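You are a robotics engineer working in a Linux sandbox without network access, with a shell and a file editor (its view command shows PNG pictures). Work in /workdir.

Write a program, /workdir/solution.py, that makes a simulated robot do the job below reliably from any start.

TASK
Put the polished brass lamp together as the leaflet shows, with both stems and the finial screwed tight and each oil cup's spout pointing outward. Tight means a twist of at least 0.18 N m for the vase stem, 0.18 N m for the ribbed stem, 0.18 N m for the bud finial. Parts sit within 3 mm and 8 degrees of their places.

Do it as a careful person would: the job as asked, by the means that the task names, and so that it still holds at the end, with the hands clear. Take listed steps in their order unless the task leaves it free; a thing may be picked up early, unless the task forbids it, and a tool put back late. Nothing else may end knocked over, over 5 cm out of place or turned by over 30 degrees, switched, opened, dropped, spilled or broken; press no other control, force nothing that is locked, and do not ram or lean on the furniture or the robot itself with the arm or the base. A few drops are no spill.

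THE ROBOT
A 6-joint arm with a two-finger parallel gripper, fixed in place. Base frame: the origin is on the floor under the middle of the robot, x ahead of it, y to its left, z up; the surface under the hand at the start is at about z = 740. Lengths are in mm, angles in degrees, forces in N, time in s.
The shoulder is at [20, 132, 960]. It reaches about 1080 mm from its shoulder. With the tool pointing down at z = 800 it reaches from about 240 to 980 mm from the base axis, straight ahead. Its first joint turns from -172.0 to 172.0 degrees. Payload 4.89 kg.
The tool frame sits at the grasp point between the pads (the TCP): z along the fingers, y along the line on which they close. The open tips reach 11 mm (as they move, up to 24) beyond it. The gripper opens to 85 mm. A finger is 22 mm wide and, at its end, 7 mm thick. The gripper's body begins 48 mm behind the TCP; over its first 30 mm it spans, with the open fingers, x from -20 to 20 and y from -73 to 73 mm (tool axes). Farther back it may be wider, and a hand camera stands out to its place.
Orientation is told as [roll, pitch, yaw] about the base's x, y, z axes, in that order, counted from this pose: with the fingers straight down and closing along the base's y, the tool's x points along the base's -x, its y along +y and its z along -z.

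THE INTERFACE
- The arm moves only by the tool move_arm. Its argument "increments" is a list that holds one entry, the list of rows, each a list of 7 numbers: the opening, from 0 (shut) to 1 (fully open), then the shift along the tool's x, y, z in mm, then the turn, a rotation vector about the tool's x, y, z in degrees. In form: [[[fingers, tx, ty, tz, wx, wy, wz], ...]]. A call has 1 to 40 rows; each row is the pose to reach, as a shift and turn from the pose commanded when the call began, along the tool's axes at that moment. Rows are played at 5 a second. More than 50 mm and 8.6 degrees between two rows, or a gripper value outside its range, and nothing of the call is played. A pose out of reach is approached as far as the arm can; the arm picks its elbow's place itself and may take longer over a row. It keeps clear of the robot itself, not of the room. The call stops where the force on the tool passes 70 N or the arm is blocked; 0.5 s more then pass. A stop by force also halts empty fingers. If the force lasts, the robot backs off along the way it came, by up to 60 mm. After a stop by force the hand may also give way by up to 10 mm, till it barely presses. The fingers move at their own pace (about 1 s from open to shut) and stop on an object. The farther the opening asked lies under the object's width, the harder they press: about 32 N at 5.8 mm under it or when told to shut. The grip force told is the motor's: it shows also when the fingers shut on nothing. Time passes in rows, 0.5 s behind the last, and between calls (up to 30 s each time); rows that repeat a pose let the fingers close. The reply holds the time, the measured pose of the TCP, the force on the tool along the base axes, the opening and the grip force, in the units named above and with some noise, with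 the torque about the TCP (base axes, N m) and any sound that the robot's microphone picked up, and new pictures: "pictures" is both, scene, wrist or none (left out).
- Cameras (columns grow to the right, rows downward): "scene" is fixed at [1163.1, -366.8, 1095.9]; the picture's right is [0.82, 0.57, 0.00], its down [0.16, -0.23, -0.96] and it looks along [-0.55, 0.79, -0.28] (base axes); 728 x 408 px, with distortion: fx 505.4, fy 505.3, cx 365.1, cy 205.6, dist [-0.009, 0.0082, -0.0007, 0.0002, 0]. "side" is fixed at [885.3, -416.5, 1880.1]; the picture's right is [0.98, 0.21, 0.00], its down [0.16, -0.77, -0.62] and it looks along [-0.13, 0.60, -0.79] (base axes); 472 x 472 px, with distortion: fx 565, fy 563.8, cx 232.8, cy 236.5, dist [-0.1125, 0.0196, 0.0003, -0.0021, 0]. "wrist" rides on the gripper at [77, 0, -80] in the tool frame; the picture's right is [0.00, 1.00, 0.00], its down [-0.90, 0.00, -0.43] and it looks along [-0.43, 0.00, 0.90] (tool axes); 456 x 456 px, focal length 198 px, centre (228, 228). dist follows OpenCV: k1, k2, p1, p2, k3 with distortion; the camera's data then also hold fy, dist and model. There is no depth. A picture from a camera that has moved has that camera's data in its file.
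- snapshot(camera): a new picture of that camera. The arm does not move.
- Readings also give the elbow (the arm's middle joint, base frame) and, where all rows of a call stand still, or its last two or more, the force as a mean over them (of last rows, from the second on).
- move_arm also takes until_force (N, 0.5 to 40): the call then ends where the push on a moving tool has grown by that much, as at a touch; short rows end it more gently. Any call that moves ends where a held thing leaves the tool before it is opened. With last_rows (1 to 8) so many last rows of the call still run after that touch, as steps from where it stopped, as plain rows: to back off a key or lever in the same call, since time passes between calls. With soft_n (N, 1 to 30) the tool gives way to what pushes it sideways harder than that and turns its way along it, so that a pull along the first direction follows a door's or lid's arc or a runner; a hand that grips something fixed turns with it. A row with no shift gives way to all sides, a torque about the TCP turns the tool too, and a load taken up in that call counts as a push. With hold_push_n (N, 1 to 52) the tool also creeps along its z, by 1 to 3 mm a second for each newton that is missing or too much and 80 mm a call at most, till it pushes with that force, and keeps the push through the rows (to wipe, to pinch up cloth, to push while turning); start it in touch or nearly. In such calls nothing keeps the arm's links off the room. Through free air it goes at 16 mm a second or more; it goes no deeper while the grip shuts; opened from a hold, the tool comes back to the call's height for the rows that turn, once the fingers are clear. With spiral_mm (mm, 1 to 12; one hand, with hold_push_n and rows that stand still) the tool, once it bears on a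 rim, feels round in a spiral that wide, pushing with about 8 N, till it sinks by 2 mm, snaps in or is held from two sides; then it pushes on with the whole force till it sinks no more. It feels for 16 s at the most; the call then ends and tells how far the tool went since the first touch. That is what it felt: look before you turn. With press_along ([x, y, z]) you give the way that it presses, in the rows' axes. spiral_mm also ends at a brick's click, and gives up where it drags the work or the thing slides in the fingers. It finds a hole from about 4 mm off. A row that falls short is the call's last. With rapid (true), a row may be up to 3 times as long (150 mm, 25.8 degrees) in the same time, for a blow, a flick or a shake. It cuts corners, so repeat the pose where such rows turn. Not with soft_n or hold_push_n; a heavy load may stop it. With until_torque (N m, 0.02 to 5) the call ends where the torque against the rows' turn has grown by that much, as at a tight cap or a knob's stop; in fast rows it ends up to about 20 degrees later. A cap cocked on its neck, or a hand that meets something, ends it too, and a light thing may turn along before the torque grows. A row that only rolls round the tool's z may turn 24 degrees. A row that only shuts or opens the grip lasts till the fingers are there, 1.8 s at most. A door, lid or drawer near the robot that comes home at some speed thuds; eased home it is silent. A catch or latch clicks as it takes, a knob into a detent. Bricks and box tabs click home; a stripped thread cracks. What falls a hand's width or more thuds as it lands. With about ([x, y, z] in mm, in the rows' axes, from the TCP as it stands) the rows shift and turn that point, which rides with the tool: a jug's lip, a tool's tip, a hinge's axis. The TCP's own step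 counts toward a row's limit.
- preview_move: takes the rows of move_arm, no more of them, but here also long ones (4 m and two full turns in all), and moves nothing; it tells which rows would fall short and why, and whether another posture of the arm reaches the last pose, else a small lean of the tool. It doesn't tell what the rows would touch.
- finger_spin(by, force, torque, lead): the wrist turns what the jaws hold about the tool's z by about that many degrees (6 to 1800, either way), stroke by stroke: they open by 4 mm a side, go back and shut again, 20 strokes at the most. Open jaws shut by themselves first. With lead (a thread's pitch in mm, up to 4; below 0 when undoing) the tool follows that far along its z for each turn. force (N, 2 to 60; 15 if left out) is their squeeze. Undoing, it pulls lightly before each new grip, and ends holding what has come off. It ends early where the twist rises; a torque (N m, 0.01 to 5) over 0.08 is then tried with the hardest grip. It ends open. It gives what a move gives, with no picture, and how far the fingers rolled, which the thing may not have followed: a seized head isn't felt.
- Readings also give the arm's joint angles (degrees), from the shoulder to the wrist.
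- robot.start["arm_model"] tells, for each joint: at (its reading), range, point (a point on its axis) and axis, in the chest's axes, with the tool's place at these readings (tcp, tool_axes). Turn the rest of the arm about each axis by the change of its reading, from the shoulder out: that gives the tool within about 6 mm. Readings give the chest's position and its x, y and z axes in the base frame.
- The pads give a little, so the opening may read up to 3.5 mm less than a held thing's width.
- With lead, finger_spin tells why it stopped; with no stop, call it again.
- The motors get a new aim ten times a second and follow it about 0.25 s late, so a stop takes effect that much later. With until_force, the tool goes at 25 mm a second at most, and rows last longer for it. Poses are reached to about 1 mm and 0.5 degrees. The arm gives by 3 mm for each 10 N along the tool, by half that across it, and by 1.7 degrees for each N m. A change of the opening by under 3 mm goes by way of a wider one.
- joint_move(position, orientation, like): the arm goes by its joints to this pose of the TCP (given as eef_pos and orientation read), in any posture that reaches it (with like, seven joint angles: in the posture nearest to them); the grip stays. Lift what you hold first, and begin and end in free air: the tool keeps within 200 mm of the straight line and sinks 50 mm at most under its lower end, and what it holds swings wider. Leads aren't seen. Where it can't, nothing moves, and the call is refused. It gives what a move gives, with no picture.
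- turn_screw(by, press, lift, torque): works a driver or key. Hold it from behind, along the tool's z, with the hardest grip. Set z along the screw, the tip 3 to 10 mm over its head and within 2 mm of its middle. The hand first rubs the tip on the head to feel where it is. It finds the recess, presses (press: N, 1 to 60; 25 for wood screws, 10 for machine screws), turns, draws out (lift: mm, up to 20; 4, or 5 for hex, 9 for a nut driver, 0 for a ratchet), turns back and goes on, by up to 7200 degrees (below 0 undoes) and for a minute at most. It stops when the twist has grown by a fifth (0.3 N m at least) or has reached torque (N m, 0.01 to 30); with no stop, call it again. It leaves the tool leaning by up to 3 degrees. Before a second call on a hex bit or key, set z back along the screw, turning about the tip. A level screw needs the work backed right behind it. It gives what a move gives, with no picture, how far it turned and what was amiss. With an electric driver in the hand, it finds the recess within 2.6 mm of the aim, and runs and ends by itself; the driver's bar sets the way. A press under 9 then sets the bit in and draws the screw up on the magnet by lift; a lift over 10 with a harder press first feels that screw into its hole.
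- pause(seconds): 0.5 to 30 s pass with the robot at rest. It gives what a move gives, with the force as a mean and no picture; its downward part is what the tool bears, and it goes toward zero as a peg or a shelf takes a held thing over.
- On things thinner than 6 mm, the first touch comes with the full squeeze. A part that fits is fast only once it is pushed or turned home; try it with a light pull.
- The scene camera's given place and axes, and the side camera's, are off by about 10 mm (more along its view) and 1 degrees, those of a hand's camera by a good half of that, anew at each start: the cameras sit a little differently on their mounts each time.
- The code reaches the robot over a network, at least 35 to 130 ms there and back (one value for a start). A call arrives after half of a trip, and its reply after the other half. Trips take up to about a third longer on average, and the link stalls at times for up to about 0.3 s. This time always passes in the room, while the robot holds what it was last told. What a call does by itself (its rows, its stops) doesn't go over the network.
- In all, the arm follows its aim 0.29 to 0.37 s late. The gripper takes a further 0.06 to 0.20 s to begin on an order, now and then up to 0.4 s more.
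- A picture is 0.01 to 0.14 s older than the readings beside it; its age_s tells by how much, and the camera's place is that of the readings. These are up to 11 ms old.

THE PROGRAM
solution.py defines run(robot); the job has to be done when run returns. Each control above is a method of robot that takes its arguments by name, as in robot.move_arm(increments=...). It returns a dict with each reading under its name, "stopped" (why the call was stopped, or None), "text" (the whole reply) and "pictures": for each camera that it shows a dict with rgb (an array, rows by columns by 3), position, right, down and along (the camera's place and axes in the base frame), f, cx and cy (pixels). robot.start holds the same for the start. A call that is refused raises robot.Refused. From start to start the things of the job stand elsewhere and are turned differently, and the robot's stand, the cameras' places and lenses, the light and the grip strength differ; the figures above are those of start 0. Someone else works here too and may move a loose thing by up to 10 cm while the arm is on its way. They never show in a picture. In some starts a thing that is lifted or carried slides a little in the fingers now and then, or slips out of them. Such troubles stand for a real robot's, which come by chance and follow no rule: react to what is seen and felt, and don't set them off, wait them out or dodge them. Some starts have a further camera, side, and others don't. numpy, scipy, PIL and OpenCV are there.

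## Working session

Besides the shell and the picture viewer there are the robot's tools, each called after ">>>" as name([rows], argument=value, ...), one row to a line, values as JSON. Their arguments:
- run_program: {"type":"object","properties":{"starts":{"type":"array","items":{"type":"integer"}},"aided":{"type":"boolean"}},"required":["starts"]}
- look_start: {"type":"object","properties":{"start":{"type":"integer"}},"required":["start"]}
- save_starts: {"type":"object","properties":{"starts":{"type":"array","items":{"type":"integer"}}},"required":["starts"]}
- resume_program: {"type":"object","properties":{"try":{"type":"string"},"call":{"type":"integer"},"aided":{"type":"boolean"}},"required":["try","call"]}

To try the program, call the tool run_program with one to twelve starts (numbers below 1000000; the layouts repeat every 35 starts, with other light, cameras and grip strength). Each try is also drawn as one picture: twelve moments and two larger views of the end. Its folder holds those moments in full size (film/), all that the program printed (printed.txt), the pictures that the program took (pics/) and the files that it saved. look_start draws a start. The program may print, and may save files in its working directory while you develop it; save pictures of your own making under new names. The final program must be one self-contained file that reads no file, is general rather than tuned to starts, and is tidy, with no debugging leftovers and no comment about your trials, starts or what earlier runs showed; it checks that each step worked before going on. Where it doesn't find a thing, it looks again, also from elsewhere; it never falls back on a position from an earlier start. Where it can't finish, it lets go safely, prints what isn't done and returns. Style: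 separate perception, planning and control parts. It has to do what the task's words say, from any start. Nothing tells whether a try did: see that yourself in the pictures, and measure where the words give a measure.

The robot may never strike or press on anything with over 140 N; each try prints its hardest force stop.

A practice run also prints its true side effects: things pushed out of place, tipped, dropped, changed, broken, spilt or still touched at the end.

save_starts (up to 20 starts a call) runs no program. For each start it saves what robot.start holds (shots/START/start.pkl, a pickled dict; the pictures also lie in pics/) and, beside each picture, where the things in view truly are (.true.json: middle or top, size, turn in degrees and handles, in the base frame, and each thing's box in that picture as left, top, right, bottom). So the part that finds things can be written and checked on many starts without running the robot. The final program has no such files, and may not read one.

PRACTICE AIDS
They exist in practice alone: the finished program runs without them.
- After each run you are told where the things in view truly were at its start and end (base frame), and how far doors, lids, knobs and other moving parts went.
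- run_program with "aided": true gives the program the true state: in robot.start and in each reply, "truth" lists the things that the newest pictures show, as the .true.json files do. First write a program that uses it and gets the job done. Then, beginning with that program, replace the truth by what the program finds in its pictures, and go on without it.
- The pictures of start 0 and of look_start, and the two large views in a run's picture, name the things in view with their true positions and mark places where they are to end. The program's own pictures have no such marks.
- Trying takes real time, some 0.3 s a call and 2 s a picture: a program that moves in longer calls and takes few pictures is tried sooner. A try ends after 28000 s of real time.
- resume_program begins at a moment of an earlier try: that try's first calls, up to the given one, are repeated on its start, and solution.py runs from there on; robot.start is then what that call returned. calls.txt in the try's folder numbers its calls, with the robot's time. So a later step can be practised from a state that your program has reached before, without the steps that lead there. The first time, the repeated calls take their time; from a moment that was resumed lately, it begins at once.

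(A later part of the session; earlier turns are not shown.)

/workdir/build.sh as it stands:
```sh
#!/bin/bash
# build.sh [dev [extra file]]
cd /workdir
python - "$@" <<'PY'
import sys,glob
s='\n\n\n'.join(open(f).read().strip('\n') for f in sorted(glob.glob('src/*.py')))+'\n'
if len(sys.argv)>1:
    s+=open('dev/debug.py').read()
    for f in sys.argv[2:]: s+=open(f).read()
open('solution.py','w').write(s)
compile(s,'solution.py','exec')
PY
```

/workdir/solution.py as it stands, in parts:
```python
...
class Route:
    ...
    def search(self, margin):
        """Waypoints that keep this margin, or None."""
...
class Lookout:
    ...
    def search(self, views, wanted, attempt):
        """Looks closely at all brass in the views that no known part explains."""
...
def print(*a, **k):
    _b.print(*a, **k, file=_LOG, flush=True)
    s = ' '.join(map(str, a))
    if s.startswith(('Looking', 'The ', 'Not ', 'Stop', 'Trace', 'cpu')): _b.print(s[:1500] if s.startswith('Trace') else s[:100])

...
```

>>> run_program(starts=[212,226,209,218,223,229,234,240], aided=true)

```text
start 212: the program ran to its end; ended at 411 s after 226 calls; force stops 0; side effects: none; picture: runs/052_start212/film.png
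truly, at the start (base frame, mm): lamp foot middle [752.0, 535.0, 779.0], turned -107.0 degrees; drip plate middle [425.0, 460.0, 751.0], turned 95.0 degrees; large bead middle [319.0, 709.0, 747.0], turned -94.0 degrees; five-armed ring middle [549.0, 629.0, 751.0], turned 46.0 degrees; oil cup middle [886.0, 210.0, 754.0], turned -100.0 degrees; oil cup middle [1014.0, 276.0, 754.0], turned 160.0 degrees; oil cup middle [791.0, 257.0, 754.0], turned -91.0 degrees; oil cup middle [663.0, 338.0, 754.0], turned 13.0 degrees; oil cup middle [967.0, 351.0, 754.0], turned 66.0 degrees; lipped bowl middle [844.0, 391.0, 752.0], turned -54.0 degrees; small bead middle [676.0, 419.0, 746.0], turned -136.0 degrees; vase stem middle [534.0, 803.0, 781.0], turned 148.0 degrees; ribbed stem middle [412.0, 829.0, 785.0], turned -7.0 degrees; bud finial middle [776.0, 115.0, 761.0], turned -168.0 degrees
truly, at the end (base frame, mm): lamp foot middle [752.0, 535.0, 779.0], turned -107.0 degrees; drip plate middle [425.0, 460.0, 751.0], turned 95.0 degrees; large bead middle [319.0, 709.0, 747.0], turned -94.0 degrees; five-armed ring middle [549.0, 629.0, 751.0], turned 46.0 degrees; oil cup middle [886.0, 210.0, 754.0], turned -100.0 degrees; oil cup middle [1014.0, 276.0, 754.0], turned 160.0 degrees; oil cup middle [791.0, 257.0, 754.0], turned -91.0 degrees; oil cup middle [663.0, 338.0, 754.0], turned 13.0 degrees; oil cup middle [967.0, 351.0, 754.0], turned 66.0 degrees; lipped bowl middle [844.0, 391.0, 752.0], turned -54.0 degrees; small bead middle [676.0, 419.0, 746.0], turned -136.0 degrees; vase stem middle [534.0, 803.0, 781.0], turned 148.0 degrees; ribbed stem middle [412.0, 829.0, 785.0], turned -7.0 degrees; bud finial middle [795.0, -74.0, 752.0], turned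 43.0 degrees
cpu 23 sim 411.4 setbacks 1

start 226: the program ran to its end; ended at 552 s after 286 calls; force stops 0; side effects: none; picture: runs/052_start226/film.png
truly, at the start (base frame, mm): lamp foot middle [524.0, 574.0, 779.0], turned 2.0 degrees; drip plate middle [246.0, 551.0, 751.0], turned 151.0 degrees; large bead middle [75.0, 670.0, 747.0], turned 8.0 degrees; five-armed ring middle [361.0, 771.0, 751.0], turned 47.0 degrees; oil cup middle [466.0, 280.0, 754.0], turned 173.0 degrees; oil cup middle [574.0, 365.0, 754.0], turned 173.0 degrees; oil cup middle [595.0, 258.0, 754.0], turned 105.0 degrees; oil cup middle [470.0, 168.0, 754.0], turned 62.0 degrees; oil cup middle [747.0, 449.0, 754.0], turned -177.0 degrees; lipped bowl middle [361.0, 429.0, 752.0], turned 93.0 degrees; small bead middle [727.0, 240.0, 746.0], turned 104.0 degrees; vase stem middle [90.0, 757.0, 781.0], turned 37.0 degrees; ribbed stem middle [273.0, 865.0, 785.0], turned 154.0 degrees; bud finial middle [879.0, 255.0, 761.0], turned 34.0 degrees
truly, at the end (base frame, mm): lamp foot middle [524.0, 574.0, 779.0], turned 2.0 degrees; drip plate middle [246.0, 551.0, 751.0], turned 151.0 degrees; large bead middle [75.0, 670.0, 747.0], turned 8.0 degrees; five-armed ring middle [361.0, 771.0, 751.0], turned 47.0 degrees; oil cup middle [466.0, 280.0, 754.0], turned 173.0 degrees; oil cup middle [574.0, 365.0, 754.0], turned 173.0 degrees; oil cup middle [595.0, 258.0, 754.0], turned 105.0 degrees; oil cup middle [470.0, 168.0, 754.0], turned 62.0 degrees; oil cup middle [747.0, 449.0, 754.0], turned -177.0 degrees; lipped bowl middle [361.0, 429.0, 752.0], turned 93.0 degrees; small bead middle [727.0, 240.0, 746.0], turned 104.0 degrees; vase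 stem middle [90.0, 757.0, 781.0], turned 37.0 degrees; ribbed stem middle [273.0, 865.0, 785.0], turned 154.0 degrees; bud finial middle [826.0, 275.0, 761.0], turned -176.0 degrees; leaflet middle [716.0, 688.0, 873.0], turned -45.0 degrees
cpu 30 sim 552.4 setbacks 1

start 209: the program ran to its end; ended at 460 s after 236 calls; force stops 0; side effects: none; picture: runs/052_start209/film.png
truly, at the start (base frame, mm): lamp foot middle [544.0, 568.0, 779.0], turned -148.0 degrees; drip plate middle [253.0, 496.0, 751.0], turned -28.0 degrees; large bead middle [141.0, 617.0, 747.0], turned 143.0 degrees; five-armed ring middle [378.0, 707.0, 751.0], turned 131.0 degrees; oil cup middle [766.0, 409.0, 754.0], turned 173.0 degrees; oil cup middle [515.0, 310.0, 754.0], turned 148.0 degrees; oil cup middle [737.0, 259.0, 754.0], turned 28.0 degrees; oil cup middle [886.0, 321.0, 754.0], turned -154.0 degrees; oil cup middle [762.0, 172.0, 754.0], turned -132.0 degrees; lipped bowl middle [399.0, 402.0, 752.0], turned -92.0 degrees; small bead middle [685.0, 485.0, 746.0], turned -114.0 degrees; vase stem middle [172.0, 803.0, 781.0], turned -26.0 degrees; ribbed stem middle [288.0, 837.0, 785.0], turned -67.0 degrees; bud finial middle [568.0, 60.0, 761.0], turned 21.0 degrees
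truly, at the end (base frame, mm): lamp foot middle [544.0, 568.0, 779.0], turned -148.0 degrees; drip plate middle [253.0, 496.0, 751.0], turned -28.0 degrees; large bead middle [141.0, 617.0, 747.0], turned 143.0 degrees; five-armed ring middle [378.0, 707.0, 751.0], turned 131.0 degrees; oil cup middle [766.0, 409.0, 754.0], turned 173.0 degrees; oil cup middle [515.0, 310.0, 754.0], turned 148.0 degrees; oil cup middle [737.0, 259.0, 754.0], turned 28.0 degrees; oil cup middle [886.0, 321.0, 754.0], turned -154.0 degrees; oil cup middle [762.0, 172.0, 754.0], turned -132.0 degrees; lipped bowl middle [399.0, 402.0, 752.0], turned -92.0 degrees; small bead middle [685.0, 485.0, 746.0], turned -114.0 degrees; vase stem middle [172.0, 803.0, 781.0], turned -26.0 degrees; ribbed stem middle [288.0, 837.0, 785.0], turned -67.0 degrees; bud finial middle [553.0, -47.0, 761.0], turned -110.0 degrees
Looking TEST setback no grasp
cpu 29 sim 460.3 setbacks 1

start 218: the program ran to its end; ended at 476 s after 254 calls; force stops 0; side effects: none; picture: runs/052_start218/film.png
truly, at the start (base frame, mm): lamp foot middle [635.0, 455.0, 779.0], turned 4.0 degrees; drip plate middle [322.0, 496.0, 751.0], turned 120.0 degrees; large bead middle [250.0, 626.0, 747.0], turned -168.0 degrees; five-armed ring middle [490.0, 655.0, 751.0], turned -30.0 degrees; oil cup middle [448.0, 402.0, 754.0], turned -109.0 degrees; oil cup middle [520.0, 257.0, 754.0], turned 138.0 degrees; oil cup middle [934.0, 333.0, 754.0], turned 42.0 degrees; oil cup middle [911.0, 106.0, 754.0], turned -150.0 degrees; oil cup middle [881.0, 239.0, 754.0], turned -35.0 degrees; lipped bowl middle [750.0, 46.0, 752.0], turned 138.0 degrees; small bead middle [598.0, 272.0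, 746.0], turned -154.0 degrees; vase stem middle [249.0, 733.0, 781.0], turned 47.0 degrees; ribbed stem middle [413.0, 872.0, 785.0], turned 175.0 degrees; bud finial middle [663.0, 166.0, 761.0], turned 48.0 degrees
truly, at the end (base frame, mm): lamp foot middle [635.0, 455.0, 779.0], turned 4.0 degrees; drip plate middle [322.0, 496.0, 751.0], turned 120.0 degrees; large bead middle [250.0, 626.0, 747.0], turned -168.0 degrees; five-armed ring middle [490.0, 655.0, 751.0], turned -30.0 degrees; oil cup middle [448.0, 402.0, 754.0], turned -109.0 degrees; oil cup middle [520.0, 257.0, 754.0], turned 138.0 degrees; oil cup middle [934.0, 333.0, 754.0], turned 42.0 degrees; oil cup middle [911.0, 106.0, 754.0], turned -150.0 degrees; oil cup middle [881.0, 239.0, 754.0], turned -35.0 degrees; lipped bowl middle [750.0, 46.0, 752.0], turned 138.0 degrees; small bead middle [597.0, 273.0, 746.0], turned -154.0 degrees; vase stem middle [249.0, 733.0, 781.0], turned 47.0 degrees; ribbed stem middle [413.0, 872.0, 785.0], turned 175.0 degrees; bud finial middle [677.0, 204.0, 761.0], turned 85.0 degrees; leaflet middle [768.0, 687.0, 873.0], turned -42.0 degrees
cpu 27 sim 475.5 setbacks 1

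start 223: the program ran to its end; ended at 502 s after 260 calls; force stops 0; side effects: none; picture: runs/052_start223/film.png
truly, at the start (base frame, mm): lamp foot middle [643.0, 507.0, 779.0], turned -66.0 degrees; drip plate middle [364.0, 546.0, 751.0], turned -37.0 degrees; large bead middle [423.0, 844.0, 747.0], turned 142.0 degrees; five-armed ring middle [492.0, 672.0, 751.0], turned -51.0 degrees; oil cup middle [482.0, 466.0, 754.0], turned 137.0 degrees; oil cup middle [778.0, 305.0, 754.0], turned -105.0 degrees; oil cup middle [924.0, 316.0, 754.0], turned 107.0 degrees; oil cup middle [804.0, 384.0, 754.0], turned -129.0 degrees; oil cup middle [1009.0, 223.0, 754.0], turned 68.0 degrees; lipped bowl middle [611.0, 271.0, 752.0], turned 165.0 degrees; small bead middle [840.0, 206.0, 746.0], turned 159.0 degrees; vase stem middle [227.0, 775.0, 781.0], turned 140.0 degrees; ribbed stem middle [235.0, 661.0, 785.0], turned -18.0 degrees; bud finial middle [850.0, 480.0, 761.0], turned -18.0 degrees
truly, at the end (base frame, mm): lamp foot middle [643.0, 507.0, 779.0], turned -66.0 degrees; drip plate middle [364.0, 546.0, 751.0], turned -37.0 degrees; large bead middle [423.0, 844.0, 747.0], turned 142.0 degrees; five-armed ring middle [492.0, 672.0, 751.0], turned -51.0 degrees; oil cup middle [482.0, 466.0, 754.0], turned 137.0 degrees; oil cup middle [778.0, 305.0, 754.0], turned -105.0 degrees; oil cup middle [924.0, 316.0, 754.0], turned 107.0 degrees; oil cup middle [804.0, 384.0, 754.0], turned -129.0 degrees; oil cup middle [1009.0, 223.0, 754.0], turned 68.0 degrees; lipped bowl middle [611.0, 273.0, 752.0], turned 166.0 degrees; small bead middle [840.0, 206.0, 746.0], turned 159.0 degrees; vase stem middle [227.0, 775.0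, 781.0], turned 140.0 degrees; ribbed stem middle [235.0, 661.0, 785.0], turned -18.0 degrees; bud finial middle [551.0, 150.0, 761.0], turned -134.0 degrees
cpu 28 sim 501.7 setbacks 1

start 229: the program ran to its end; ended at 654 s after 336 calls; force stops 0; side effects: none; picture: runs/052_start229/film.png
truly, at the start (base frame, mm): lamp foot middle [412.0, 249.0, 779.0], turned -108.0 degrees; drip plate middle [236.0, 479.0, 751.0], turned 117.0 degrees; large bead middle [335.0, 702.0, 747.0], turned -48.0 degrees; five-armed ring middle [503.0, 714.0, 751.0], turned -48.0 degrees; oil cup middle [790.0, 21.0, 754.0], turned 8.0 degrees; oil cup middle [740.0, 394.0, 754.0], turned 70.0 degrees; oil cup middle [823.0, 106.0, 754.0], turned 55.0 degrees; oil cup middle [641.0, 349.0, 754.0], turned -28.0 degrees; oil cup middle [830.0, 337.0, 754.0], turned -144.0 degrees; lipped bowl middle [984.0, 114.0, 752.0], turned 12.0 degrees; small bead middle [703.0, 257.0, 746.0], turned -121.0 degrees; vase stem middle [404.0, 651.0, 781.0], turned 147.0 degrees; ribbed stem middle [419.0, 536.0, 785.0], turned 76.0 degrees; bud finial middle [676.0, 447.0, 761.0], turned -75.0 degrees
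truly, at the end (base frame, mm): lamp foot middle [412.0, 249.0, 779.0], turned -108.0 degrees; drip plate middle [236.0, 479.0, 751.0], turned 117.0 degrees; large bead middle [335.0, 702.0, 747.0], turned -48.0 degrees; five-armed ring middle [503.0, 714.0, 751.0], turned -48.0 degrees; oil cup middle [790.0, 21.0, 754.0], turned 8.0 degrees; oil cup middle [740.0, 394.0, 754.0], turned 70.0 degrees; oil cup middle [823.0, 106.0, 754.0], turned 55.0 degrees; oil cup middle [641.0, 349.0, 754.0], turned -28.0 degrees; oil cup middle [830.0, 337.0, 754.0], turned -144.0 degrees; lipped bowl middle [984.0, 114.0, 752.0], turned 12.0 degrees; small bead middle [703.0, 257.0, 746.0], turned -121.0 degrees; vase stem middle [404.0, 651.0, 781.0], turned 147.0 degrees; ribbed stem middle [419.0, 536.0, 785.0], turned 76.0 degrees; bud finial middle [667.0, 585.0, 754.0], turned -135.0 degrees; leaflet middle [822.0, 582.0, 873.0], turned -45.0 degrees
Looking TEST setback the bud finial is not under the hand
Looking again: the bud finial cannot be reached
Looking again: the bud finial cannot be reached
Looking again: the bud finial cannot be reached
Looking again: the bud finial cannot be reached
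Looking TEST NOT settled
cpu 63 sim 654.0 setbacks 5

start 234: the program ran to its end; ended at 558 s after 297 calls; force stops 0; side effects: none; picture: runs/052_start234/film.png
truly, at the start (base frame, mm): lamp foot middle [563.0, 469.0, 779.0], turned 20.0 degrees; drip plate middle [267.0, 540.0, 751.0], turned -42.0 degrees; large bead middle [156.0, 679.0, 747.0], turned -6.0 degrees; five-armed ring middle [455.0, 642.0, 751.0], turned -56.0 degrees; oil cup middle [680.0, 127.0, 754.0], turned 28.0 degrees; oil cup middle [522.0, 266.0, 754.0], turned 149.0 degrees; oil cup middle [475.0, 123.0, 754.0], turned -64.0 degrees; oil cup middle [336.0, 407.0, 754.0], turned -50.0 degrees; oil cup middle [624.0, 70.0, 754.0], turned 147.0 degrees; lipped bowl middle [833.0, 232.0, 752.0], turned 35.0 degrees; small bead middle [574.0, 207.0, 746.0], turned -60.0 degrees; vase stem middle [123.0, 606.0, 781.0], turned 158.0 degrees; ribbed stem middle [352.0, 750.0, 785.0], turned 98.0 degrees; bud finial middle [893.0, 423.0, 761.0], turned 91.0 degrees
truly, at the end (base frame, mm): lamp foot middle [563.0, 469.0, 779.0], turned 20.0 degrees; drip plate middle [267.0, 540.0, 751.0], turned -42.0 degrees; large bead middle [156.0, 679.0, 747.0], turned -6.0 degrees; five-armed ring middle [455.0, 642.0, 751.0], turned -56.0 degrees; oil cup middle [680.0, 127.0, 754.0], turned 28.0 degrees; oil cup middle [522.0, 266.0, 754.0], turned 149.0 degrees; oil cup middle [475.0, 123.0, 754.0], turned -64.0 degrees; oil cup middle [336.0, 407.0, 754.0], turned -50.0 degrees; oil cup middle [624.0, 70.0, 754.0], turned 147.0 degrees; lipped bowl middle [833.0, 232.0, 752.0], turned 35.0 degrees; small bead middle [574.0, 207.0, 746.0], turned -60.0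 degrees; vase stem middle [123.0, 606.0, 781.0], turned 158.0 degrees; ribbed stem middle [352.0, 750.0, 785.0], turned 98.0 degrees; bud finial middle [724.0, 322.0, 761.0], turned 178.0 degrees; leaflet middle [672.0, 722.0, 873.0], turned -43.0 degrees
cpu 28 sim 557.6 setbacks 1

start 240: the program ran to its end; ended at 596 s after 306 calls; force stops 0; side effects: none; picture: runs/052_start240/film.png
truly, at the start (base frame, mm): lamp foot middle [717.0, 574.0, 779.0], turned 27.0 degrees; drip plate middle [307.0, 485.0, 751.0], turned -118.0 degrees; large bead middle [337.0, 692.0, 747.0], turned -131.0 degrees; five-armed ring middle [529.0, 663.0, 751.0], turned -47.0 degrees; oil cup middle [591.0, 335.0, 754.0], turned 134.0 degrees; oil cup middle [486.0, 524.0, 754.0], turned 78.0 degrees; oil cup middle [821.0, 276.0, 754.0], turned -95.0 degrees; oil cup middle [889.0, 143.0, 754.0], turned -102.0 degrees; oil cup middle [660.0, 207.0, 754.0], turned -128.0 degrees; lipped bowl middle [801.0, 433.0, 752.0], turned -51.0 degrees; small bead middle [945.0, 404.0, 746.0], turned -15.0 degrees; vase stem middle [400.0, 612.0, 781.0], turned -130.0 degrees; ribbed stem middle [428.0, 760.0, 785.0], turned 165.0 degrees; bud finial middle [863.0, 543.0, 761.0], turned -127.0 degrees
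truly, at the end (base frame, mm): lamp foot middle [717.0, 574.0, 779.0], turned 27.0 degrees; drip plate middle [307.0, 485.0, 751.0], turned -118.0 degrees; large bead middle [337.0, 692.0, 747.0], turned -131.0 degrees; five-armed ring middle [529.0, 663.0, 751.0], turned -47.0 degrees; oil cup middle [589.0, 335.0, 754.0], turned 134.0 degrees; oil cup middle [486.0, 524.0, 754.0], turned 78.0 degrees; oil cup middle [821.0, 276.0, 754.0], turned -95.0 degrees; oil cup middle [889.0, 143.0, 754.0], turned -102.0 degrees; oil cup middle [660.0, 207.0, 754.0], turned -128.0 degrees; lipped bowl middle [801.0, 433.0, 752.0], turned -51.0 degrees; small bead middle [945.0, 404.0, 746.0], turned -15.0 degrees; vase stem middle [400.0, 612.0, 781.0], turned -130.0 degrees; ribbed stem middle [428.0, 760.0, 785.0], turned 165.0 degrees; bud finial middle [698.0, 353.0, 761.0], turned -100.0 degrees; leaflet middle [915.0, 694.0, 873.0], turned -47.0 degrees
cpu 29 sim 596.4 setbacks 1
```

```bash
cd /workdir && cp tmp/solution_052.py solution.py && grep -h "located bud finial" runs/052_*/log.txt | python -c "
import sys,re,numpy as np
up=[];n=0
for l in sys.stdin:
    m=re.search(r'tilt (\d+) true (\d+)',l)
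    if m:
        n+=1
        if (int(m[1])>15)!=(int(m[2])>15) or abs(int(m[1])-int(m[2]))>12: print('OFF',l.strip())
    else:
        e=np.array(re.search(r'err \[(.*?)\]',l)[1].split(),float); up.append(np.hypot(*e[:2]))
print('lying',n,'standing',len(up),np.percentile(up,[50,90,100]))"; for s in 212 229; do echo == $s; grep -v "^     [a-z]\|mount" runs/052_start$s/log.txt | tail -22 | cut -c1-170; done; python tmp/replay_pairs.py 'runs/052*/views.pkl'
```

```text
OFF [297.7] located bud finial [600.19 -21.69 740.  ] support 0.63/459 err [-5.81 -1.69 10.  ] tilt 0 true 119
OFF [170.6] located bud finial [771.38  33.32 748.86] support 0.65/367 err [1.91 0.88 4.26] tilt 70 true 119
OFF [411.4] located bud finial [793.85 -69.31 740.  ] support 0.76/476 err [-1.15  4.69 10.  ] tilt 0 true 119
lying 63 standing 58 [0.84795797 1.39412451 1.79694185]
== 212
[228.1]   grip w 28.5/28 F 43.9 tilt 0>0 gap 33.4 roll 165 hover support 0.74/155 [-0.17  0.67  0.  ]
[238.6]   set down [774.5   49.18 740.  ] err [0.5  0.18 0.  ]
[246.3] located bud finial [774.43  48.39 740.  ] support 0.80/449 err [ 0.43 -0.61  0.  ]
[257.4]   grip w 29.0/28 F 43.6 tilt 0>0 gap 33.4 roll 3 hover support 0.92/153 [-0.02  0.55  0.  ]
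[292.7]   lamp True support 1.00/251 fit [-0.24  1.95  0.  ] 0.0 err [ 0.42 -0.27  0.  ]
[299.5]   lamp True support 1.00/510 fit [0.15 0.   0.  ] 0.0 err [ 0.42 -0.27  0.  ]
[299.5] survey done, 56 pictures, leaflet [844.5  607.66 740.  ] 47
[308.1] located bud finial [735.6  -33.11 762.45] support 0.82/331 err [ 0.09 -0.21 -0.38] tilt 119 true 119
TEST tilt 119 true 119
[312.8] located bud finial [735.48 -33.84 762.28] support 0.82/358 err [-0.07 -0.89 -0.46] tilt 119 true 119
[323.1]   grip w 28.0/28 F 43.9 tilt -40>65 gap 28.0 roll 1 hover support 0.85/147 [ 2.01  0.17 -0.84]
[337.3]   set down [725.65 -24.92 740.  ] err [-1.35  4.08  0.  ]
[344.8] located bud finial [727.69 -29.52 740.  ] support 0.95/440 err [ 0.69 -0.52  0.  ]
TEST tilt 0 true 0
[349.5] located bud finial [727.72 -29.5  740.  ] support 0.97/450 err [ 0.72 -0.5   0.  ]
[360.5]   grip w 28.9/28 F 43.7 tilt 0>0 gap 33.4 roll -4 hover support 0.87/151 [-0.13  0.32  0.  ]
[395.5]   lamp True support 1.00/217 fit [-0.21  1.98  0.  ] 0.0 err [ 0.42 -0.27  0.  ]
[402.5]   lamp True support 1.00/508 fit [0.2  0.08 0.  ] 0.0 err [ 0.42 -0.27  0.  ]
[402.5] survey done, 75 pictures, leaflet [844.5  607.66 740.  ] 47
[411.4] located bud finial [793.85 -69.31 740.  ] support 0.76/476 err [-1.15  4.69 10.  ] tilt 0 true 119
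TEST tilt 0 true 119
cpu 23 sim 411.4 setbacks 1
== 229
[478.0]   lamp True support 0.99/478 fit [-0.37  0.36  0.  ] 0.0 err [-0.02 -0.82  0.  ]
[478.0] survey done, 92 pictures, leaflet [762.25 510.39 740.  ] 43
[484.8] located bud finial [680.98 568.98 757.  ] support 0.82/337 err [-0.97 -0.31 -0.73] tilt 100 true 96
TEST tilt 100 true 96
[488.5] located bud finial [680.68 569.48 756.87] support 0.84/275 err [-1.34  0.17 -0.65] tilt 99 true 96
Looking again: the bud finial cannot be reached
[519.0]   lamp True support 1.00/129 fit [ 0.22 -3.7   0.  ] 0.0 err [-0.02 -0.82  0.  ]
[523.6]   lamp True support 1.00/478 fit [-0.65 -0.1   0.  ] 0.0 err [-0.02 -0.82  0.  ]
[523.6] survey done, 105 pictures, leaflet [762.25 510.39 740.  ] 43
[537.9] located bud finial [680.87 569.54 756.47] support 0.81/357 err [-1.04  0.46 -0.41] tilt 98 true 96
TEST tilt 98 true 96
[552.0] located bud finial [680.73 569.33 756.7 ] support 0.85/337 err [-1.39 -0.02 -0.54] tilt 98 true 96
Looking again: the bud finial cannot be reached
[582.7]   lamp True support 1.00/234 fit [ 0.83 -0.95  0.  ] 0.0 err [-0.02 -0.82  0.  ]
[633.8]   lamp True support 0.99/478 fit [-0.42 -0.87  0.  ] 0.0 err [-0.02 -0.82  0.  ]
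[633.8] survey done, 127 pictures, leaflet [762.25 510.39 740.  ] 43
[639.9] located bud finial [680.92 568.96 756.79] support 0.80/340 err [-1.06 -0.28 -0.6 ] tilt 99 true 96
TEST tilt 99 true 96
[654.0] located bud finial [680.77 569.4  756.82] support 0.86/345 err [-1.43 -0.07 -0.61] tilt 99 true 96
Looking again: the bud finial cannot be reached
Looking TEST NOT settled
cpu 63 sim 654.0 setbacks 5
('bud finial', False) 58 worst margin 1:1 1:2 1:3 0:1 [0.1  0.08 0.07 0.02] median [0.12 0.11 0.1  0.07]
('bud finial', True) 65 worst margin 1:1 1:2 1:3 0:1 [0.07 0.04 0.02 0.  ] median [-0.05 -0.06 -0.06 -0.08]
```

View /workdir/runs/052_start229/film.png

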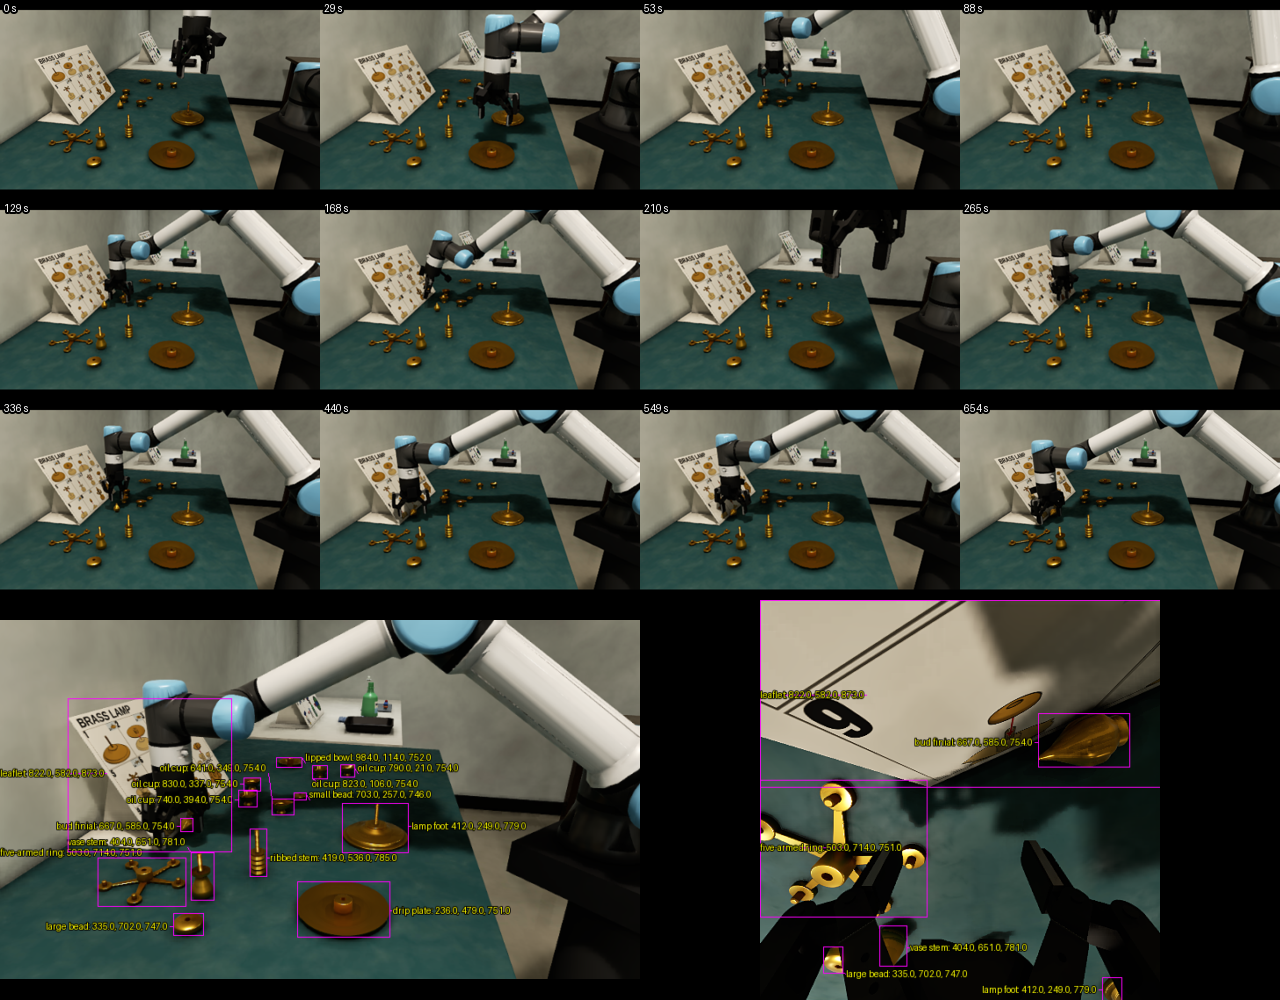

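```bash
cd /workdir && grep -h "located bud finial" runs/04[789]_*/log.txt runs/050_*/log.txt runs/051_*/log.txt | python -c "
import sys,re,numpy as np
up=[]
for l in sys.stdin:
    if 'true' not in l:
        e=np.array(re.search(r'err \[(.*?)\]',l)[1].split(),float); up.append(np.hypot(*e[:2]))
print('standing, single view',len(up),np.percentile(up,[50,90,100]))"; sed -n '/^class Leaflet/,/^class \|^def /p' src/00_head.py; sed -n '/^class Room/,/^class Route/p' src/20_planning.py; sed -n '/^class Grasp/,/^def plan_seating/p' src/20_planning.py
```

```text
standing, single view 72 [0.92196665 1.57943389 1.82849665]
class Leaflet(NamedTuple):
    """The leaning board: the middle of its lower edge, with x toward its back."""
    pose: Pose
    HALF_WIDTH, HEIGHT, LEAN = 218.0, 268.0, 30.0

    def corners(self, margin):
        side, back = self.HALF_WIDTH + margin, self.HEIGHT * np.tan(np.radians(self.LEAN))
        return self.pose.apply(np.array([(x, y, z) for y in (-side, side) for x, z in (
            (-margin / 2, 0), (back + 60, 0), (back, self.HEIGHT + margin))]))

    def distance(self, points):
        back, side, up = np.moveaxis((points - self.pose.p) @ self.pose.R, -1, 0)
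        lean = np.radians(self.LEAN)
        return np.maximum.reduce([up * np.sin(lean) - back * np.cos(lean),
                                  np.abs(side) - self.HALF_WIDTH, up - self.HEIGHT])


OPEN = 85.0


def tip_reach(opening):
class Room:
    """The obstacles for one move: parts as upright cylinders, the leaflet and the table.

    unknown is the height up to which the table may bear parts that have not been found yet.
    misses are the poses of the hand in grasps that have failed.
    """

    def __init__(self, parts, leaflet, unknown=0.0, misses=()):
        floor = [(0, 0, 1e4, -1e4, TABLE + unknown if unknown else 0)]
        bodies = [part.kind.cylinders(part.pose) for part in parts]
        self.cylinders = np.concatenate([floor, *bodies])
        self.leaflet, self.misses = leaflet, misses

    def gaps(self, middle, radius, bottom, top):
        """How far beside, and how far over or under, each obstacle these cylinders are."""
        beside = flat_distance(middle[..., None, :], self.cylinders) - self.cylinders[:, 2]
        return beside - radius[..., None], np.maximum(bottom[..., None] - self.cylinders[:, 4],
                                                      self.cylinders[:, 3] - top[..., None])

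    def distance(self, points):
        beside, above = self.gaps(points, np.zeros(1), points[..., 2], points[..., 2])
        gap = (np.hypot(np.maximum(beside, 0), np.maximum(above, 0))
               + np.minimum(np.maximum(beside, above), 0)).min(-1)
        return gap if self.leaflet is None else np.minimum(gap, self.leaflet.distance(points))

    def clearance(self, pose, opening, load=None):
        """The least gap between the room and the robot with its load, for each pose."""
        pads, body = hand_balls(opening)
        links = posture(pose).balls
        centres = np.concatenate([pose.apply(body[:, :3]), links], -2)
        radii = np.r_[body[:, 3], np.full(links.shape[-2], 54.0)]
        gaps = [np.minimum(self.distance(centres), centres[..., 2] - TABLE + 6) - radii,
                self.distance(pose.apply(pads[:, :3])) - pads[:, 3]]
        if load is not None:
            cylinders = load.kind.cylinders(pose.then(load.pose))
            x, y, radius, bottom, top = np.moveaxis(cylinders, -1, 0)
            middle = np.stack([x, y, top], -1)
            gaps += [np.maximum(*self.gaps(middle, radius, bottom, top)).min(-1),
                     self.leaflet.distance(middle) - 0.87 * radius, bottom - TABLE + 4]
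        return np.concatenate(gaps, -1).min(-1)

    def overhang(self, pose, load):
        """Whether the load is over one of the parts, or nearly so."""
        middle = pose.then(load.pose).p
        beside = flat_distance(middle[..., None, :], self.cylinders[1:]) - self.cylinders[1:, 2]
        return (beside < load.kind.radius + 25).any(-1)

    def failures(self, poses):
        """How often a grasp within 25 mm and 20 degrees of each of these has failed."""
        alike = 1 + 2 * np.cos(np.radians(20))
        return sum((flat_distance(poses.p, miss.p) < 25) & ((poses.R * miss.R).sum((1, 2)) > alike)
                   for miss in self.misses)


def blended(start, goal, places, shares):
    """Poses at these places, with the lean and the last joint's roll part of the way to goal's."""
    first, last = roll_of(start), roll_of(goal)
    return tool_pose(places, unit(start.R[:, 2] + (goal.R[:, 2] - start.R[:, 2]) * shares[:, None]),
                     first + (last - first) * shares)


def between(start, goal, step, turn_step):
    """Poses on the straight way to goal; the last joint turns the way that stays in its range."""
    first, last = roll_of(start), roll_of(goal)
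    turn = Rotation.from_matrix(goal.R @ start.R.T).as_rotvec(degrees=True)
    lean = np.degrees(np.linalg.norm(goal.R[:, 2] - start.R[:, 2]))
    swing = abs(wrap(bearing(goal.p - SHOULDER) - bearing(start.p - SHOULDER)))
    count = int(max(np.linalg.norm(goal.p - start.p) / step, np.linalg.norm(turn) / turn_step,
                    np.hypot(abs(last - first) + 1.2 * swing, lean) / turn_step)) + 1
    share = np.arange(1, count + 1)[:, None] / count
    direct = Pose(start.p + (goal.p - start.p) * share, rotation(turn * share) @ start.R)
    rolls = np.r_[first, roll_of(direct)]
    if np.abs(np.diff(rolls)).max() < 30 and np.abs(rolls).max() < ROLL_LIMIT + 4:
        return direct
    return blended(start, goal, direct.p, share[:, 0])


class Route:
class Grasp(NamedTuple):
    pose: Pose
    approach: np.ndarray    # from the grasp to where the fingers are clear of the part
    width: float
    setting: np.ndarray     # the hand's axes to set the part down, but for any turn about z
    gap: float = 0.0


def leaning(tilt, direction):
    """The hand's axes with the tool's x toward direction, and the fingers leaning that way."""
    axis, x = inclined(direction, 180 - tilt), inclined(direction, 90 - tilt)
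    return np.stack([x, np.cross(axis, x), axis], -1)


def grasp_pose(part, tilt, direction):
    """The hand on an upright part, with its waist in the middle of the pads' width.

    The pads' lowest corner is at the kind's tip height.
    """
    kind, axes = part.kind, leaning(tilt, direction)
    sine, cosine = np.sin(np.radians(tilt)), np.cos(np.radians(tilt))
    tip = min(kind.tip, kind.waist - 9) if tilt and kind.waist > 10 else kind.tip
    rise = kind.waist - tip
    behind = -rise * sine / cosine
    ahead = min(rise * cosine / max(sine, 1e-6), 22 / cosine + behind)
    corner = part.pose.p + UP * tip - heading(direction) * (behind + ahead) / 2
    return Pose(corner + 11 * axes[..., 0] - axes[..., 2] * tip_reach(kind.width), axes)


def from_above(part):
    """The shift of the hand from a grasp to over the part."""
    top = part.pose.apply(part.kind.points)[:, 2].max()
    return UP * (top - part.middle()[2] + part.kind.waist - part.kind.tip + HOVER)


def plain_grasp(part, direction):
    pose = grasp_pose(part, 0, direction)
    return Grasp(pose, from_above(part), part.kind.width, pose.R)


def ways_in(part, poses):
    """The approaches to these grasps: from above, and along the fingers."""
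    return [np.broadcast_to(from_above(part), poses.p.shape),
            -poses.R[..., 2] * (part.kind.radius + 2 * HOVER + 10)]


def rate_grasps(room, part, poses, approach, width):
    """The gap that each grasp keeps on its way in; negative where it can't be made.

    Over a part on the table, the arm must have some reach to spare for lifting it.
    """
    gap = np.minimum.reduce([room.clearance(poses.shifted(approach * share), width + JAW_ROOM)
                             for share in (0, 0.33, 0.67, 1)])
    highest = poses.shifted(approach).raised(0 if part.seated else 25)
    return np.where(reachable(poses) & reachable(highest, 3), gap, -1.0)


def best_grasp(room, part, poses, widths, settings, costs, sideways=True):
    """The best of these grasps, coming from above or else along the fingers; or None."""
    if not len(costs):
        return None
    widths, approaches = np.broadcast_to(widths, costs.shape), ways_in(part, poses)[:1 + sideways]
    gaps = np.array([rate_grasps(room, part, poses, way, widths.max()) for way in approaches])
    scores = np.minimum(gaps, 14) - costs + 0.1 * np.minimum(posture(poses).bend, 30)
    scores -= 15 * room.failures(poses)
    scores[1:] -= 3
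    way, k = np.unravel_index(np.argmax(np.where(gaps > 3.5, scores, -1e3)), gaps.shape)
    if gaps[way, k] <= 3.5:
        return None
    return Grasp(poses.at(k), approaches[way][k], widths[k], settings[k], gaps[way, k])


def plan_upright_grasp(room, part, hand, places=()):
    """A grasp from straight above, if possible one that lets the part get to a place; or None."""
    if part.tipped:
        return None
    if part.kind is CUP:
        turns = np.arange(-24.0, 24.1, 4.0)
        poses = grasp_pose(part, 0, part.pose.yaw + turns)
        seated = [reachable(place.then(part.pose.inverse()).then(poses), -2) for place in places]
        costs = 0.3 * np.abs(turns) - 50 * np.any(seated, axis=0)
    else:
        poses = grasp_pose(part, 0, np.arange(0.0, 360.0, 10.0))
        costs = 0.01 * np.abs(roll_of(poses) - roll_of(hand)) + 0.02 * np.abs(roll_of(poses))
    return best_grasp(room, part, poses, part.kind.width, poses.R, costs, sideways=False)


def leaning_grasps(part):
    """Grasps from all round an upright part, their tilts, and their turns from a spout's line."""
    turns = np.arange(0.0, 360.0, 4.0)
    tilts = [tilt for tilt in (0, 20, 28, 34, 39, 44, 49, 54, 62, 70)
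             if part.kind.height < 50 or not 0 < tilt < 34]
    poses = [grasp_pose(part, tilt, part.pose.yaw + turns) for tilt in tilts]
    tilts, skews = combinations(tilts, np.abs(wrap(turns, 180)) * (part.kind is CUP))
    return Pose(*map(np.concatenate, zip(*poses))), tilts, skews


def extent_across(part, axes):
    """The part's width between fingers with these axes, and how far off its middle they close."""
    across = (part.pose.apply(part.kind.points[::3]) - part.middle()) @ axes[..., 1].T
    return np.ptp(across, axis=0), (across.max(0) + across.min(0)) / 2


def plan_leaning_grasp(room, part):
    """A grasp good enough to set an upright part down elsewhere; or None.

    A cup is only taken across its spout where there is no other way.
    """
    poses, tilts, skews = leaning_grasps(part)
    on_spout = skews > SPOUT_SKEW
    widths, centre = extent_across(part, poses.R)
    widths = np.where(on_spout, widths, part.kind.width)
    poses = poses.shifted(poses.R[..., 1] * (centre * on_spout)[:, None])
    costs = 0.12 * tilts + 0.1 * skews * on_spout
    for group in (~on_spout, on_spout):
        grasp = best_grasp(room, part, poses.at(group), widths[group], poses.R[group], costs[group])
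        if grasp:
            return grasp
    return None


def plan_swivel_grasp(room, part, angle):
    """A grasp with which a cup or the bowl can be turned by angle where it sits; or None."""
    poses, tilts, skews = leaning_grasps(part)
    usable, width = skews <= SPOUT_SKEW, part.kind.width
    for share in (1.0, 0.5):
        turned = poses.at(usable).swivelled(part.pose.p, angle * share)
        gaps = [rate_grasps(room, part, turned, way, width) for way in ways_in(part, turned)]
        usable[usable] = np.max(gaps, axis=0) > 3.5
    camera_inward = poses.R[..., 0] @ part.pose.R[:, 0] < 0
    costs = 0.4 * tilts + (0.3 * skews + 8 * camera_inward if part.kind is CUP
                           else 0.02 * np.abs(roll_of(poses)))
    return best_grasp(room, part, poses.at(usable), width, poses.R[usable], costs[usable])


def pinching(point, axes, depth, aside, width):
    """The hand with the point that deep between its pads, and that far off their middle."""
    reach = depth - tip_reach(np.minimum(width, OPEN))
    return Pose(point + axes[..., 0] * aside[..., None] + axes[..., 2] * reach[..., None], axes)


def awkwardness(tilt):
    return 0.15 * np.maximum(np.abs(tilt - 18) - 35, 0)


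def plan_righting_grasp(room, part, must_right=False):
    """A grasp across a part that lies on its side; or None.

    The hand then swings about the line on which the fingers close, until the part is upright.
    Where there is no room for that, the part is only taken elsewhere.
    """
    kind = part.kind
    side, skew, tilt, depth, aside = combinations(
        (0, 180), (0, -25, 25, -50, 50), np.arange(-40, 76, 5), (5, 9), (-4, 0, 4))
    direction = bearing(part.pose.R[:, 2]) + side + skew
    axes = leaning(tilt, direction)
    widths, centre = extent_across(part, axes)
    widths = np.where((kind is CUP) | (skew != 0), widths, kind.width)
    points = part.middle() + axes[..., 1] * (centre * (skew == 0))[:, None]
    poses = pinching(points, axes, depth, aside, widths)
    swung = tilt + np.where(side, -1, 1) * min(part.pose.tilt, max(kind.rests))
    final = np.clip(swung, *LEANS)
    standing = pinching(UP * (TABLE + kind.waist), leaning(final, direction), depth, aside, widths)
    fall = np.maximum(1.5 - tip_height(standing, widths), 0)
    rights = (skew == 0) & (np.abs(final - swung) < 15) & (fall < (7 if kind.height < 20 else 1))
    outcome = np.where(rights, fall + awkwardness(final) + np.abs(final - swung),
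                       40 + 0.3 * np.abs(skew))
    costs = outcome + awkwardness(tilt) + 0.4 * np.abs(aside) + 0.5 * (9 - depth)
    usable = ((tip_height(poses, widths) > 1.5) & (widths < OPEN - JAW_ROOM) & reachable(poses)
              & (rights | (not must_right)))
    settings = leaning(np.where(rights, final, tilt), direction)
    for group in (usable & (skew == 0), usable & (skew != 0)):
        grasp = best_grasp(room, part, poses.at(group), widths[group], settings[group],
                           costs[group])
        if grasp:
            return grasp
    return None


def plan_turning_grasp(room, part, must_right=False):
    """A grasp on the foot of a cup that lies on its rim, to swing it onto its side; or None."""
    turn, tilt = combinations(np.arange(0.0, 360.0, 10.0), np.arange(-25, 56, 5))
    direction = part.pose.yaw + turn
    poses = pinching(part.pose.p - UP * 2, leaning(tilt, direction), np.array(6.5), np.array(0.0),
                     CUP_FOOT)
    poses = poses.raised(np.maximum(CUP.height - 13 - tip_height(poses, CUP_FOOT), 0)[:, None])
    final = np.clip(np.where(tilt < 17, tilt + 95, tilt - 95), *LEANS)
    turns = np.abs(final - tilt) >= 80
    costs = np.where(turns, 0.03 * np.abs(wrap(turn + 180 * (tilt > 17))), 40) + 0.1 * np.abs(tilt)
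    group = turns | (not must_right)
    settings = leaning(np.where(turns, final, tilt), direction)
    return best_grasp(room, part, poses.at(group), CUP_FOOT, settings[group], costs[group])


def plan_any_grasp(room, part, must_right=False):
    if not part.tipped:
        return plan_leaning_grasp(room, part)
    if part.pose.tilt > 150:
        return plan_turning_grasp(room, part, must_right)
    return plan_righting_grasp(room, part, must_right)


# ---- places ----

def lamp_before(kind, site):
    """Stand-ins for the lamp as it will be when a part of this kind is fetched."""
    stage = ORDER.index(kind) + (4 if kind is CUP else 0)
    parts = [Part(other, Pose.upright(site, 0, other.seat))
             for other in ORDER[:stage] if other is not CUP]
    if CUP in ORDER[:stage]:
        parts += [Part(CUP, Pose.upright(site + heading(angle) * PEG_CIRCLE, 0, CUP.seat))
                  for angle in np.arange(0.0, 360.0, 30.0)]
    return parts


def lamp_site(foot):
    """Where the lamp is built: where its foot stands, unless some of it would be out of reach."""
    offset = (foot.pose.p - SHOULDER) * [1, 1, 0]
    span = np.linalg.norm(offset)
    excess = span - np.clip(span, *LAMP_SPANS)
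    return foot.pose.p - unit(offset) * excess if abs(excess) > 5 else foot.pose.p


def is_handy(part, others, site, leaflet, hand):
    """Whether the part can be taken from straight above when its turn comes."""
    later = [other for other in others if ORDER.index(other.kind) >= ORDER.index(part.kind)]
    room = Room(later + lamp_before(part.kind, site), leaflet)
    return (flat_distance(part.pose.p, site) > FOOT.radius + part.kind.radius + 12
            and plan_upright_grasp(room, part, hand) is not None)


def free_spots(table, room, part, loose, site):
    """Spots of the table with room for the part, the near and roomy ones first."""
    size = max(part.kind.radius, 0.6 * part.kind.height)
    spots = table.cells[::5, ::5].reshape(-1, 3)
    span = flat_distance(spots, SHOULDER)
    spots = spots[(span > 400) & (span < 850) & (table.edge_distance(spots) > size + 70)
                  & (table.leaflet.distance(spots) > size + 60)
                  & (flat_distance(spots, site) > size + 170)]
    gaps = np.minimum.reduce([room.distance(spots + UP * 8) - size]
                             + [flat_distance(spots, other.middle()) - 120
                                for other in loose if other.tipped])
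    costs = flat_distance(spots, part.pose.p) + 4 * np.maximum(55 - gaps, 0) + 1e4 * (gaps < 25)
    return spots[np.argsort(costs)[:300]]


def plan_parking(table, load, grasp, hand, loose, lamp):
    """The pose of the hand that sets its load down at the nearest free spot, a handy one if any.

    A cup that is held from above is also turned so that the last joint has room both ways.
    """
    kind, held, site = load.kind, hand.then(load.pose), lamp_site(lamp[0])
    room = Room(loose + lamp, table.leaflet)
    unwind = roll_of(hand) if kind is CUP and held.tilt < 5 and hand.tilt > 175 else 0.0
    needed, makeshift = np.clip(grasp.gap - 1, 2.5, 8), None
    for spot in free_spots(table, room, Part(kind, held), loose, site):
        swing = bearing(spot - SHOULDER) - bearing(held.p - SHOULDER)
        turns = swing + unwind + np.array([0, -20, 20, -50, 50, -90, 90, -135, 135, 180])
        parts = [Part.resting(kind, spot, rotation(UP * turn) @ grasp.setting @ load.pose.R)
                 for turn in turns]
        poses = stacked([part.pose.then(load.pose.inverse()) for part in parts])
        poses = poses.raised(max(1.5 - tip_height(poses.at(0), grasp.width), 0))
        gaps = rate_grasps(room, parts[0], poses, from_above(parts[0]), grasp.width)
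        for k in np.flatnonzero(gaps > needed):
            if (plan_any_grasp(room, parts[k], must_right=True) if parts[k].tipped
                    else is_handy(parts[k], loose, site, table.leaflet, poses.at(k))):
                return poses.at(k)
            makeshift = makeshift or poses.at(k)
    if makeshift is None:
        raise Setback(f"no free spot for the {kind.name}")
    return makeshift


def lamp_places(kind, lamp):
    """The poses in the lamp that a part of this kind may take."""
    site, first = lamp[0].pose.p, 0.0
    ring = next((part.pose for part in lamp if part.kind is RING), None)
    if kind is CUP:
        pegs = [Pose.upright(ring.p + heading(yaw) * PEG_CIRCLE, yaw, CUP.seat)
                for yaw in ring.yaw + np.arange(0.0, 360.0, 72.0)]
        pegs = [peg for peg in pegs if all(flat_distance(peg.p, part.pose.p) > 20 for part in lamp)]
        return sorted(pegs, key=lambda peg: -flat_distance(peg.p, SHOULDER))
    if kind is RING:
        first = bearing(arm_axes(site, -UP)[2]) + 180
    elif kind is BOWL:
        first = ring.yaw + BOWL_TURN
    return [Pose.upright(site, first + yaw, kind.seat)
            for yaw in np.arange(0.0, 360.0, kind.period or 10.0)]


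def plan_seating(room, load, hand, targets):
```

```bash
cd /workdir && rm -f runs/05[12]*/views.pkl && ./build.sh && cmp solution.py tmp/solution_052.py && rm -rf tmp/src_run053 && cp -r src tmp/src_run053 && awk 'length>100' solution.py | wc -l; grep -i -c "truth\|debug\|pickle\|open(" solution.py; cat tools/endcheck.py tools/ends.py
```

```text
0
0
"""endcheck.py FILE: each line = start, then x y z yaw for foot, plate, large bead, ring, 5 cups, bowl, small bead, vase, ribbed, finial"""
import sys, numpy as np
Z=[779,783,801,870]+[879]*5+[938,956,850,926,983]
w=lambda a,p=360:(a+p/2)%p-p/2
for line in open(sys.argv[1]):
    v=[float(x) for x in line.replace(',',' ').split()]
    if not v: continue
    s,a=int(v[0]),np.array(v[1:]).reshape(14,4)
    ax=a[0,:2]; d=a[:,:2]-ax; r=np.hypot(*d.T)
    cups=a[4:9]; b=np.degrees(np.arctan2(d[4:9,1],d[4:9,0]))
    print(s,'dz max',np.abs(a[:,2]-Z).max(),'| off axis max %.1f'%r[[1,2,9,10,11,12,13]].max(),'| ring %.1f'%r[3],
      '| cup r %.1f..%.1f'%(r[4:9].min(),r[4:9].max()),'| spout vs outward %.1f'%np.abs(w(cups[:,3]-90-b)).max(),
      '| vs arm %.0f'%np.abs(w(cups[:,3]-a[3,3],72)).max(),'| bowl-ring %.0f'%w(a[9,3]-a[3,3],72))
import glob,sys
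from PIL import Image, ImageDraw
ims=[]
for d in sorted(glob.glob(f'/workdir/runs/{sys.argv[1]}_start*')):
    im=Image.open(sorted(glob.glob(d+'/film/*.png'))[-1]).convert('RGB').resize((480,300))
    ImageDraw.Draw(im).text((4,2),d.split('start')[-1],fill='red'); ims.append(im)
M=Image.new('RGB',(480*3,300*((len(ims)+2)//3)))
for k,i in enumerate(ims): M.paste(i,(480*(k%3),300*(k//3)))
M.save(f'/workdir/tmp/ends{sys.argv[1]}.png')
```

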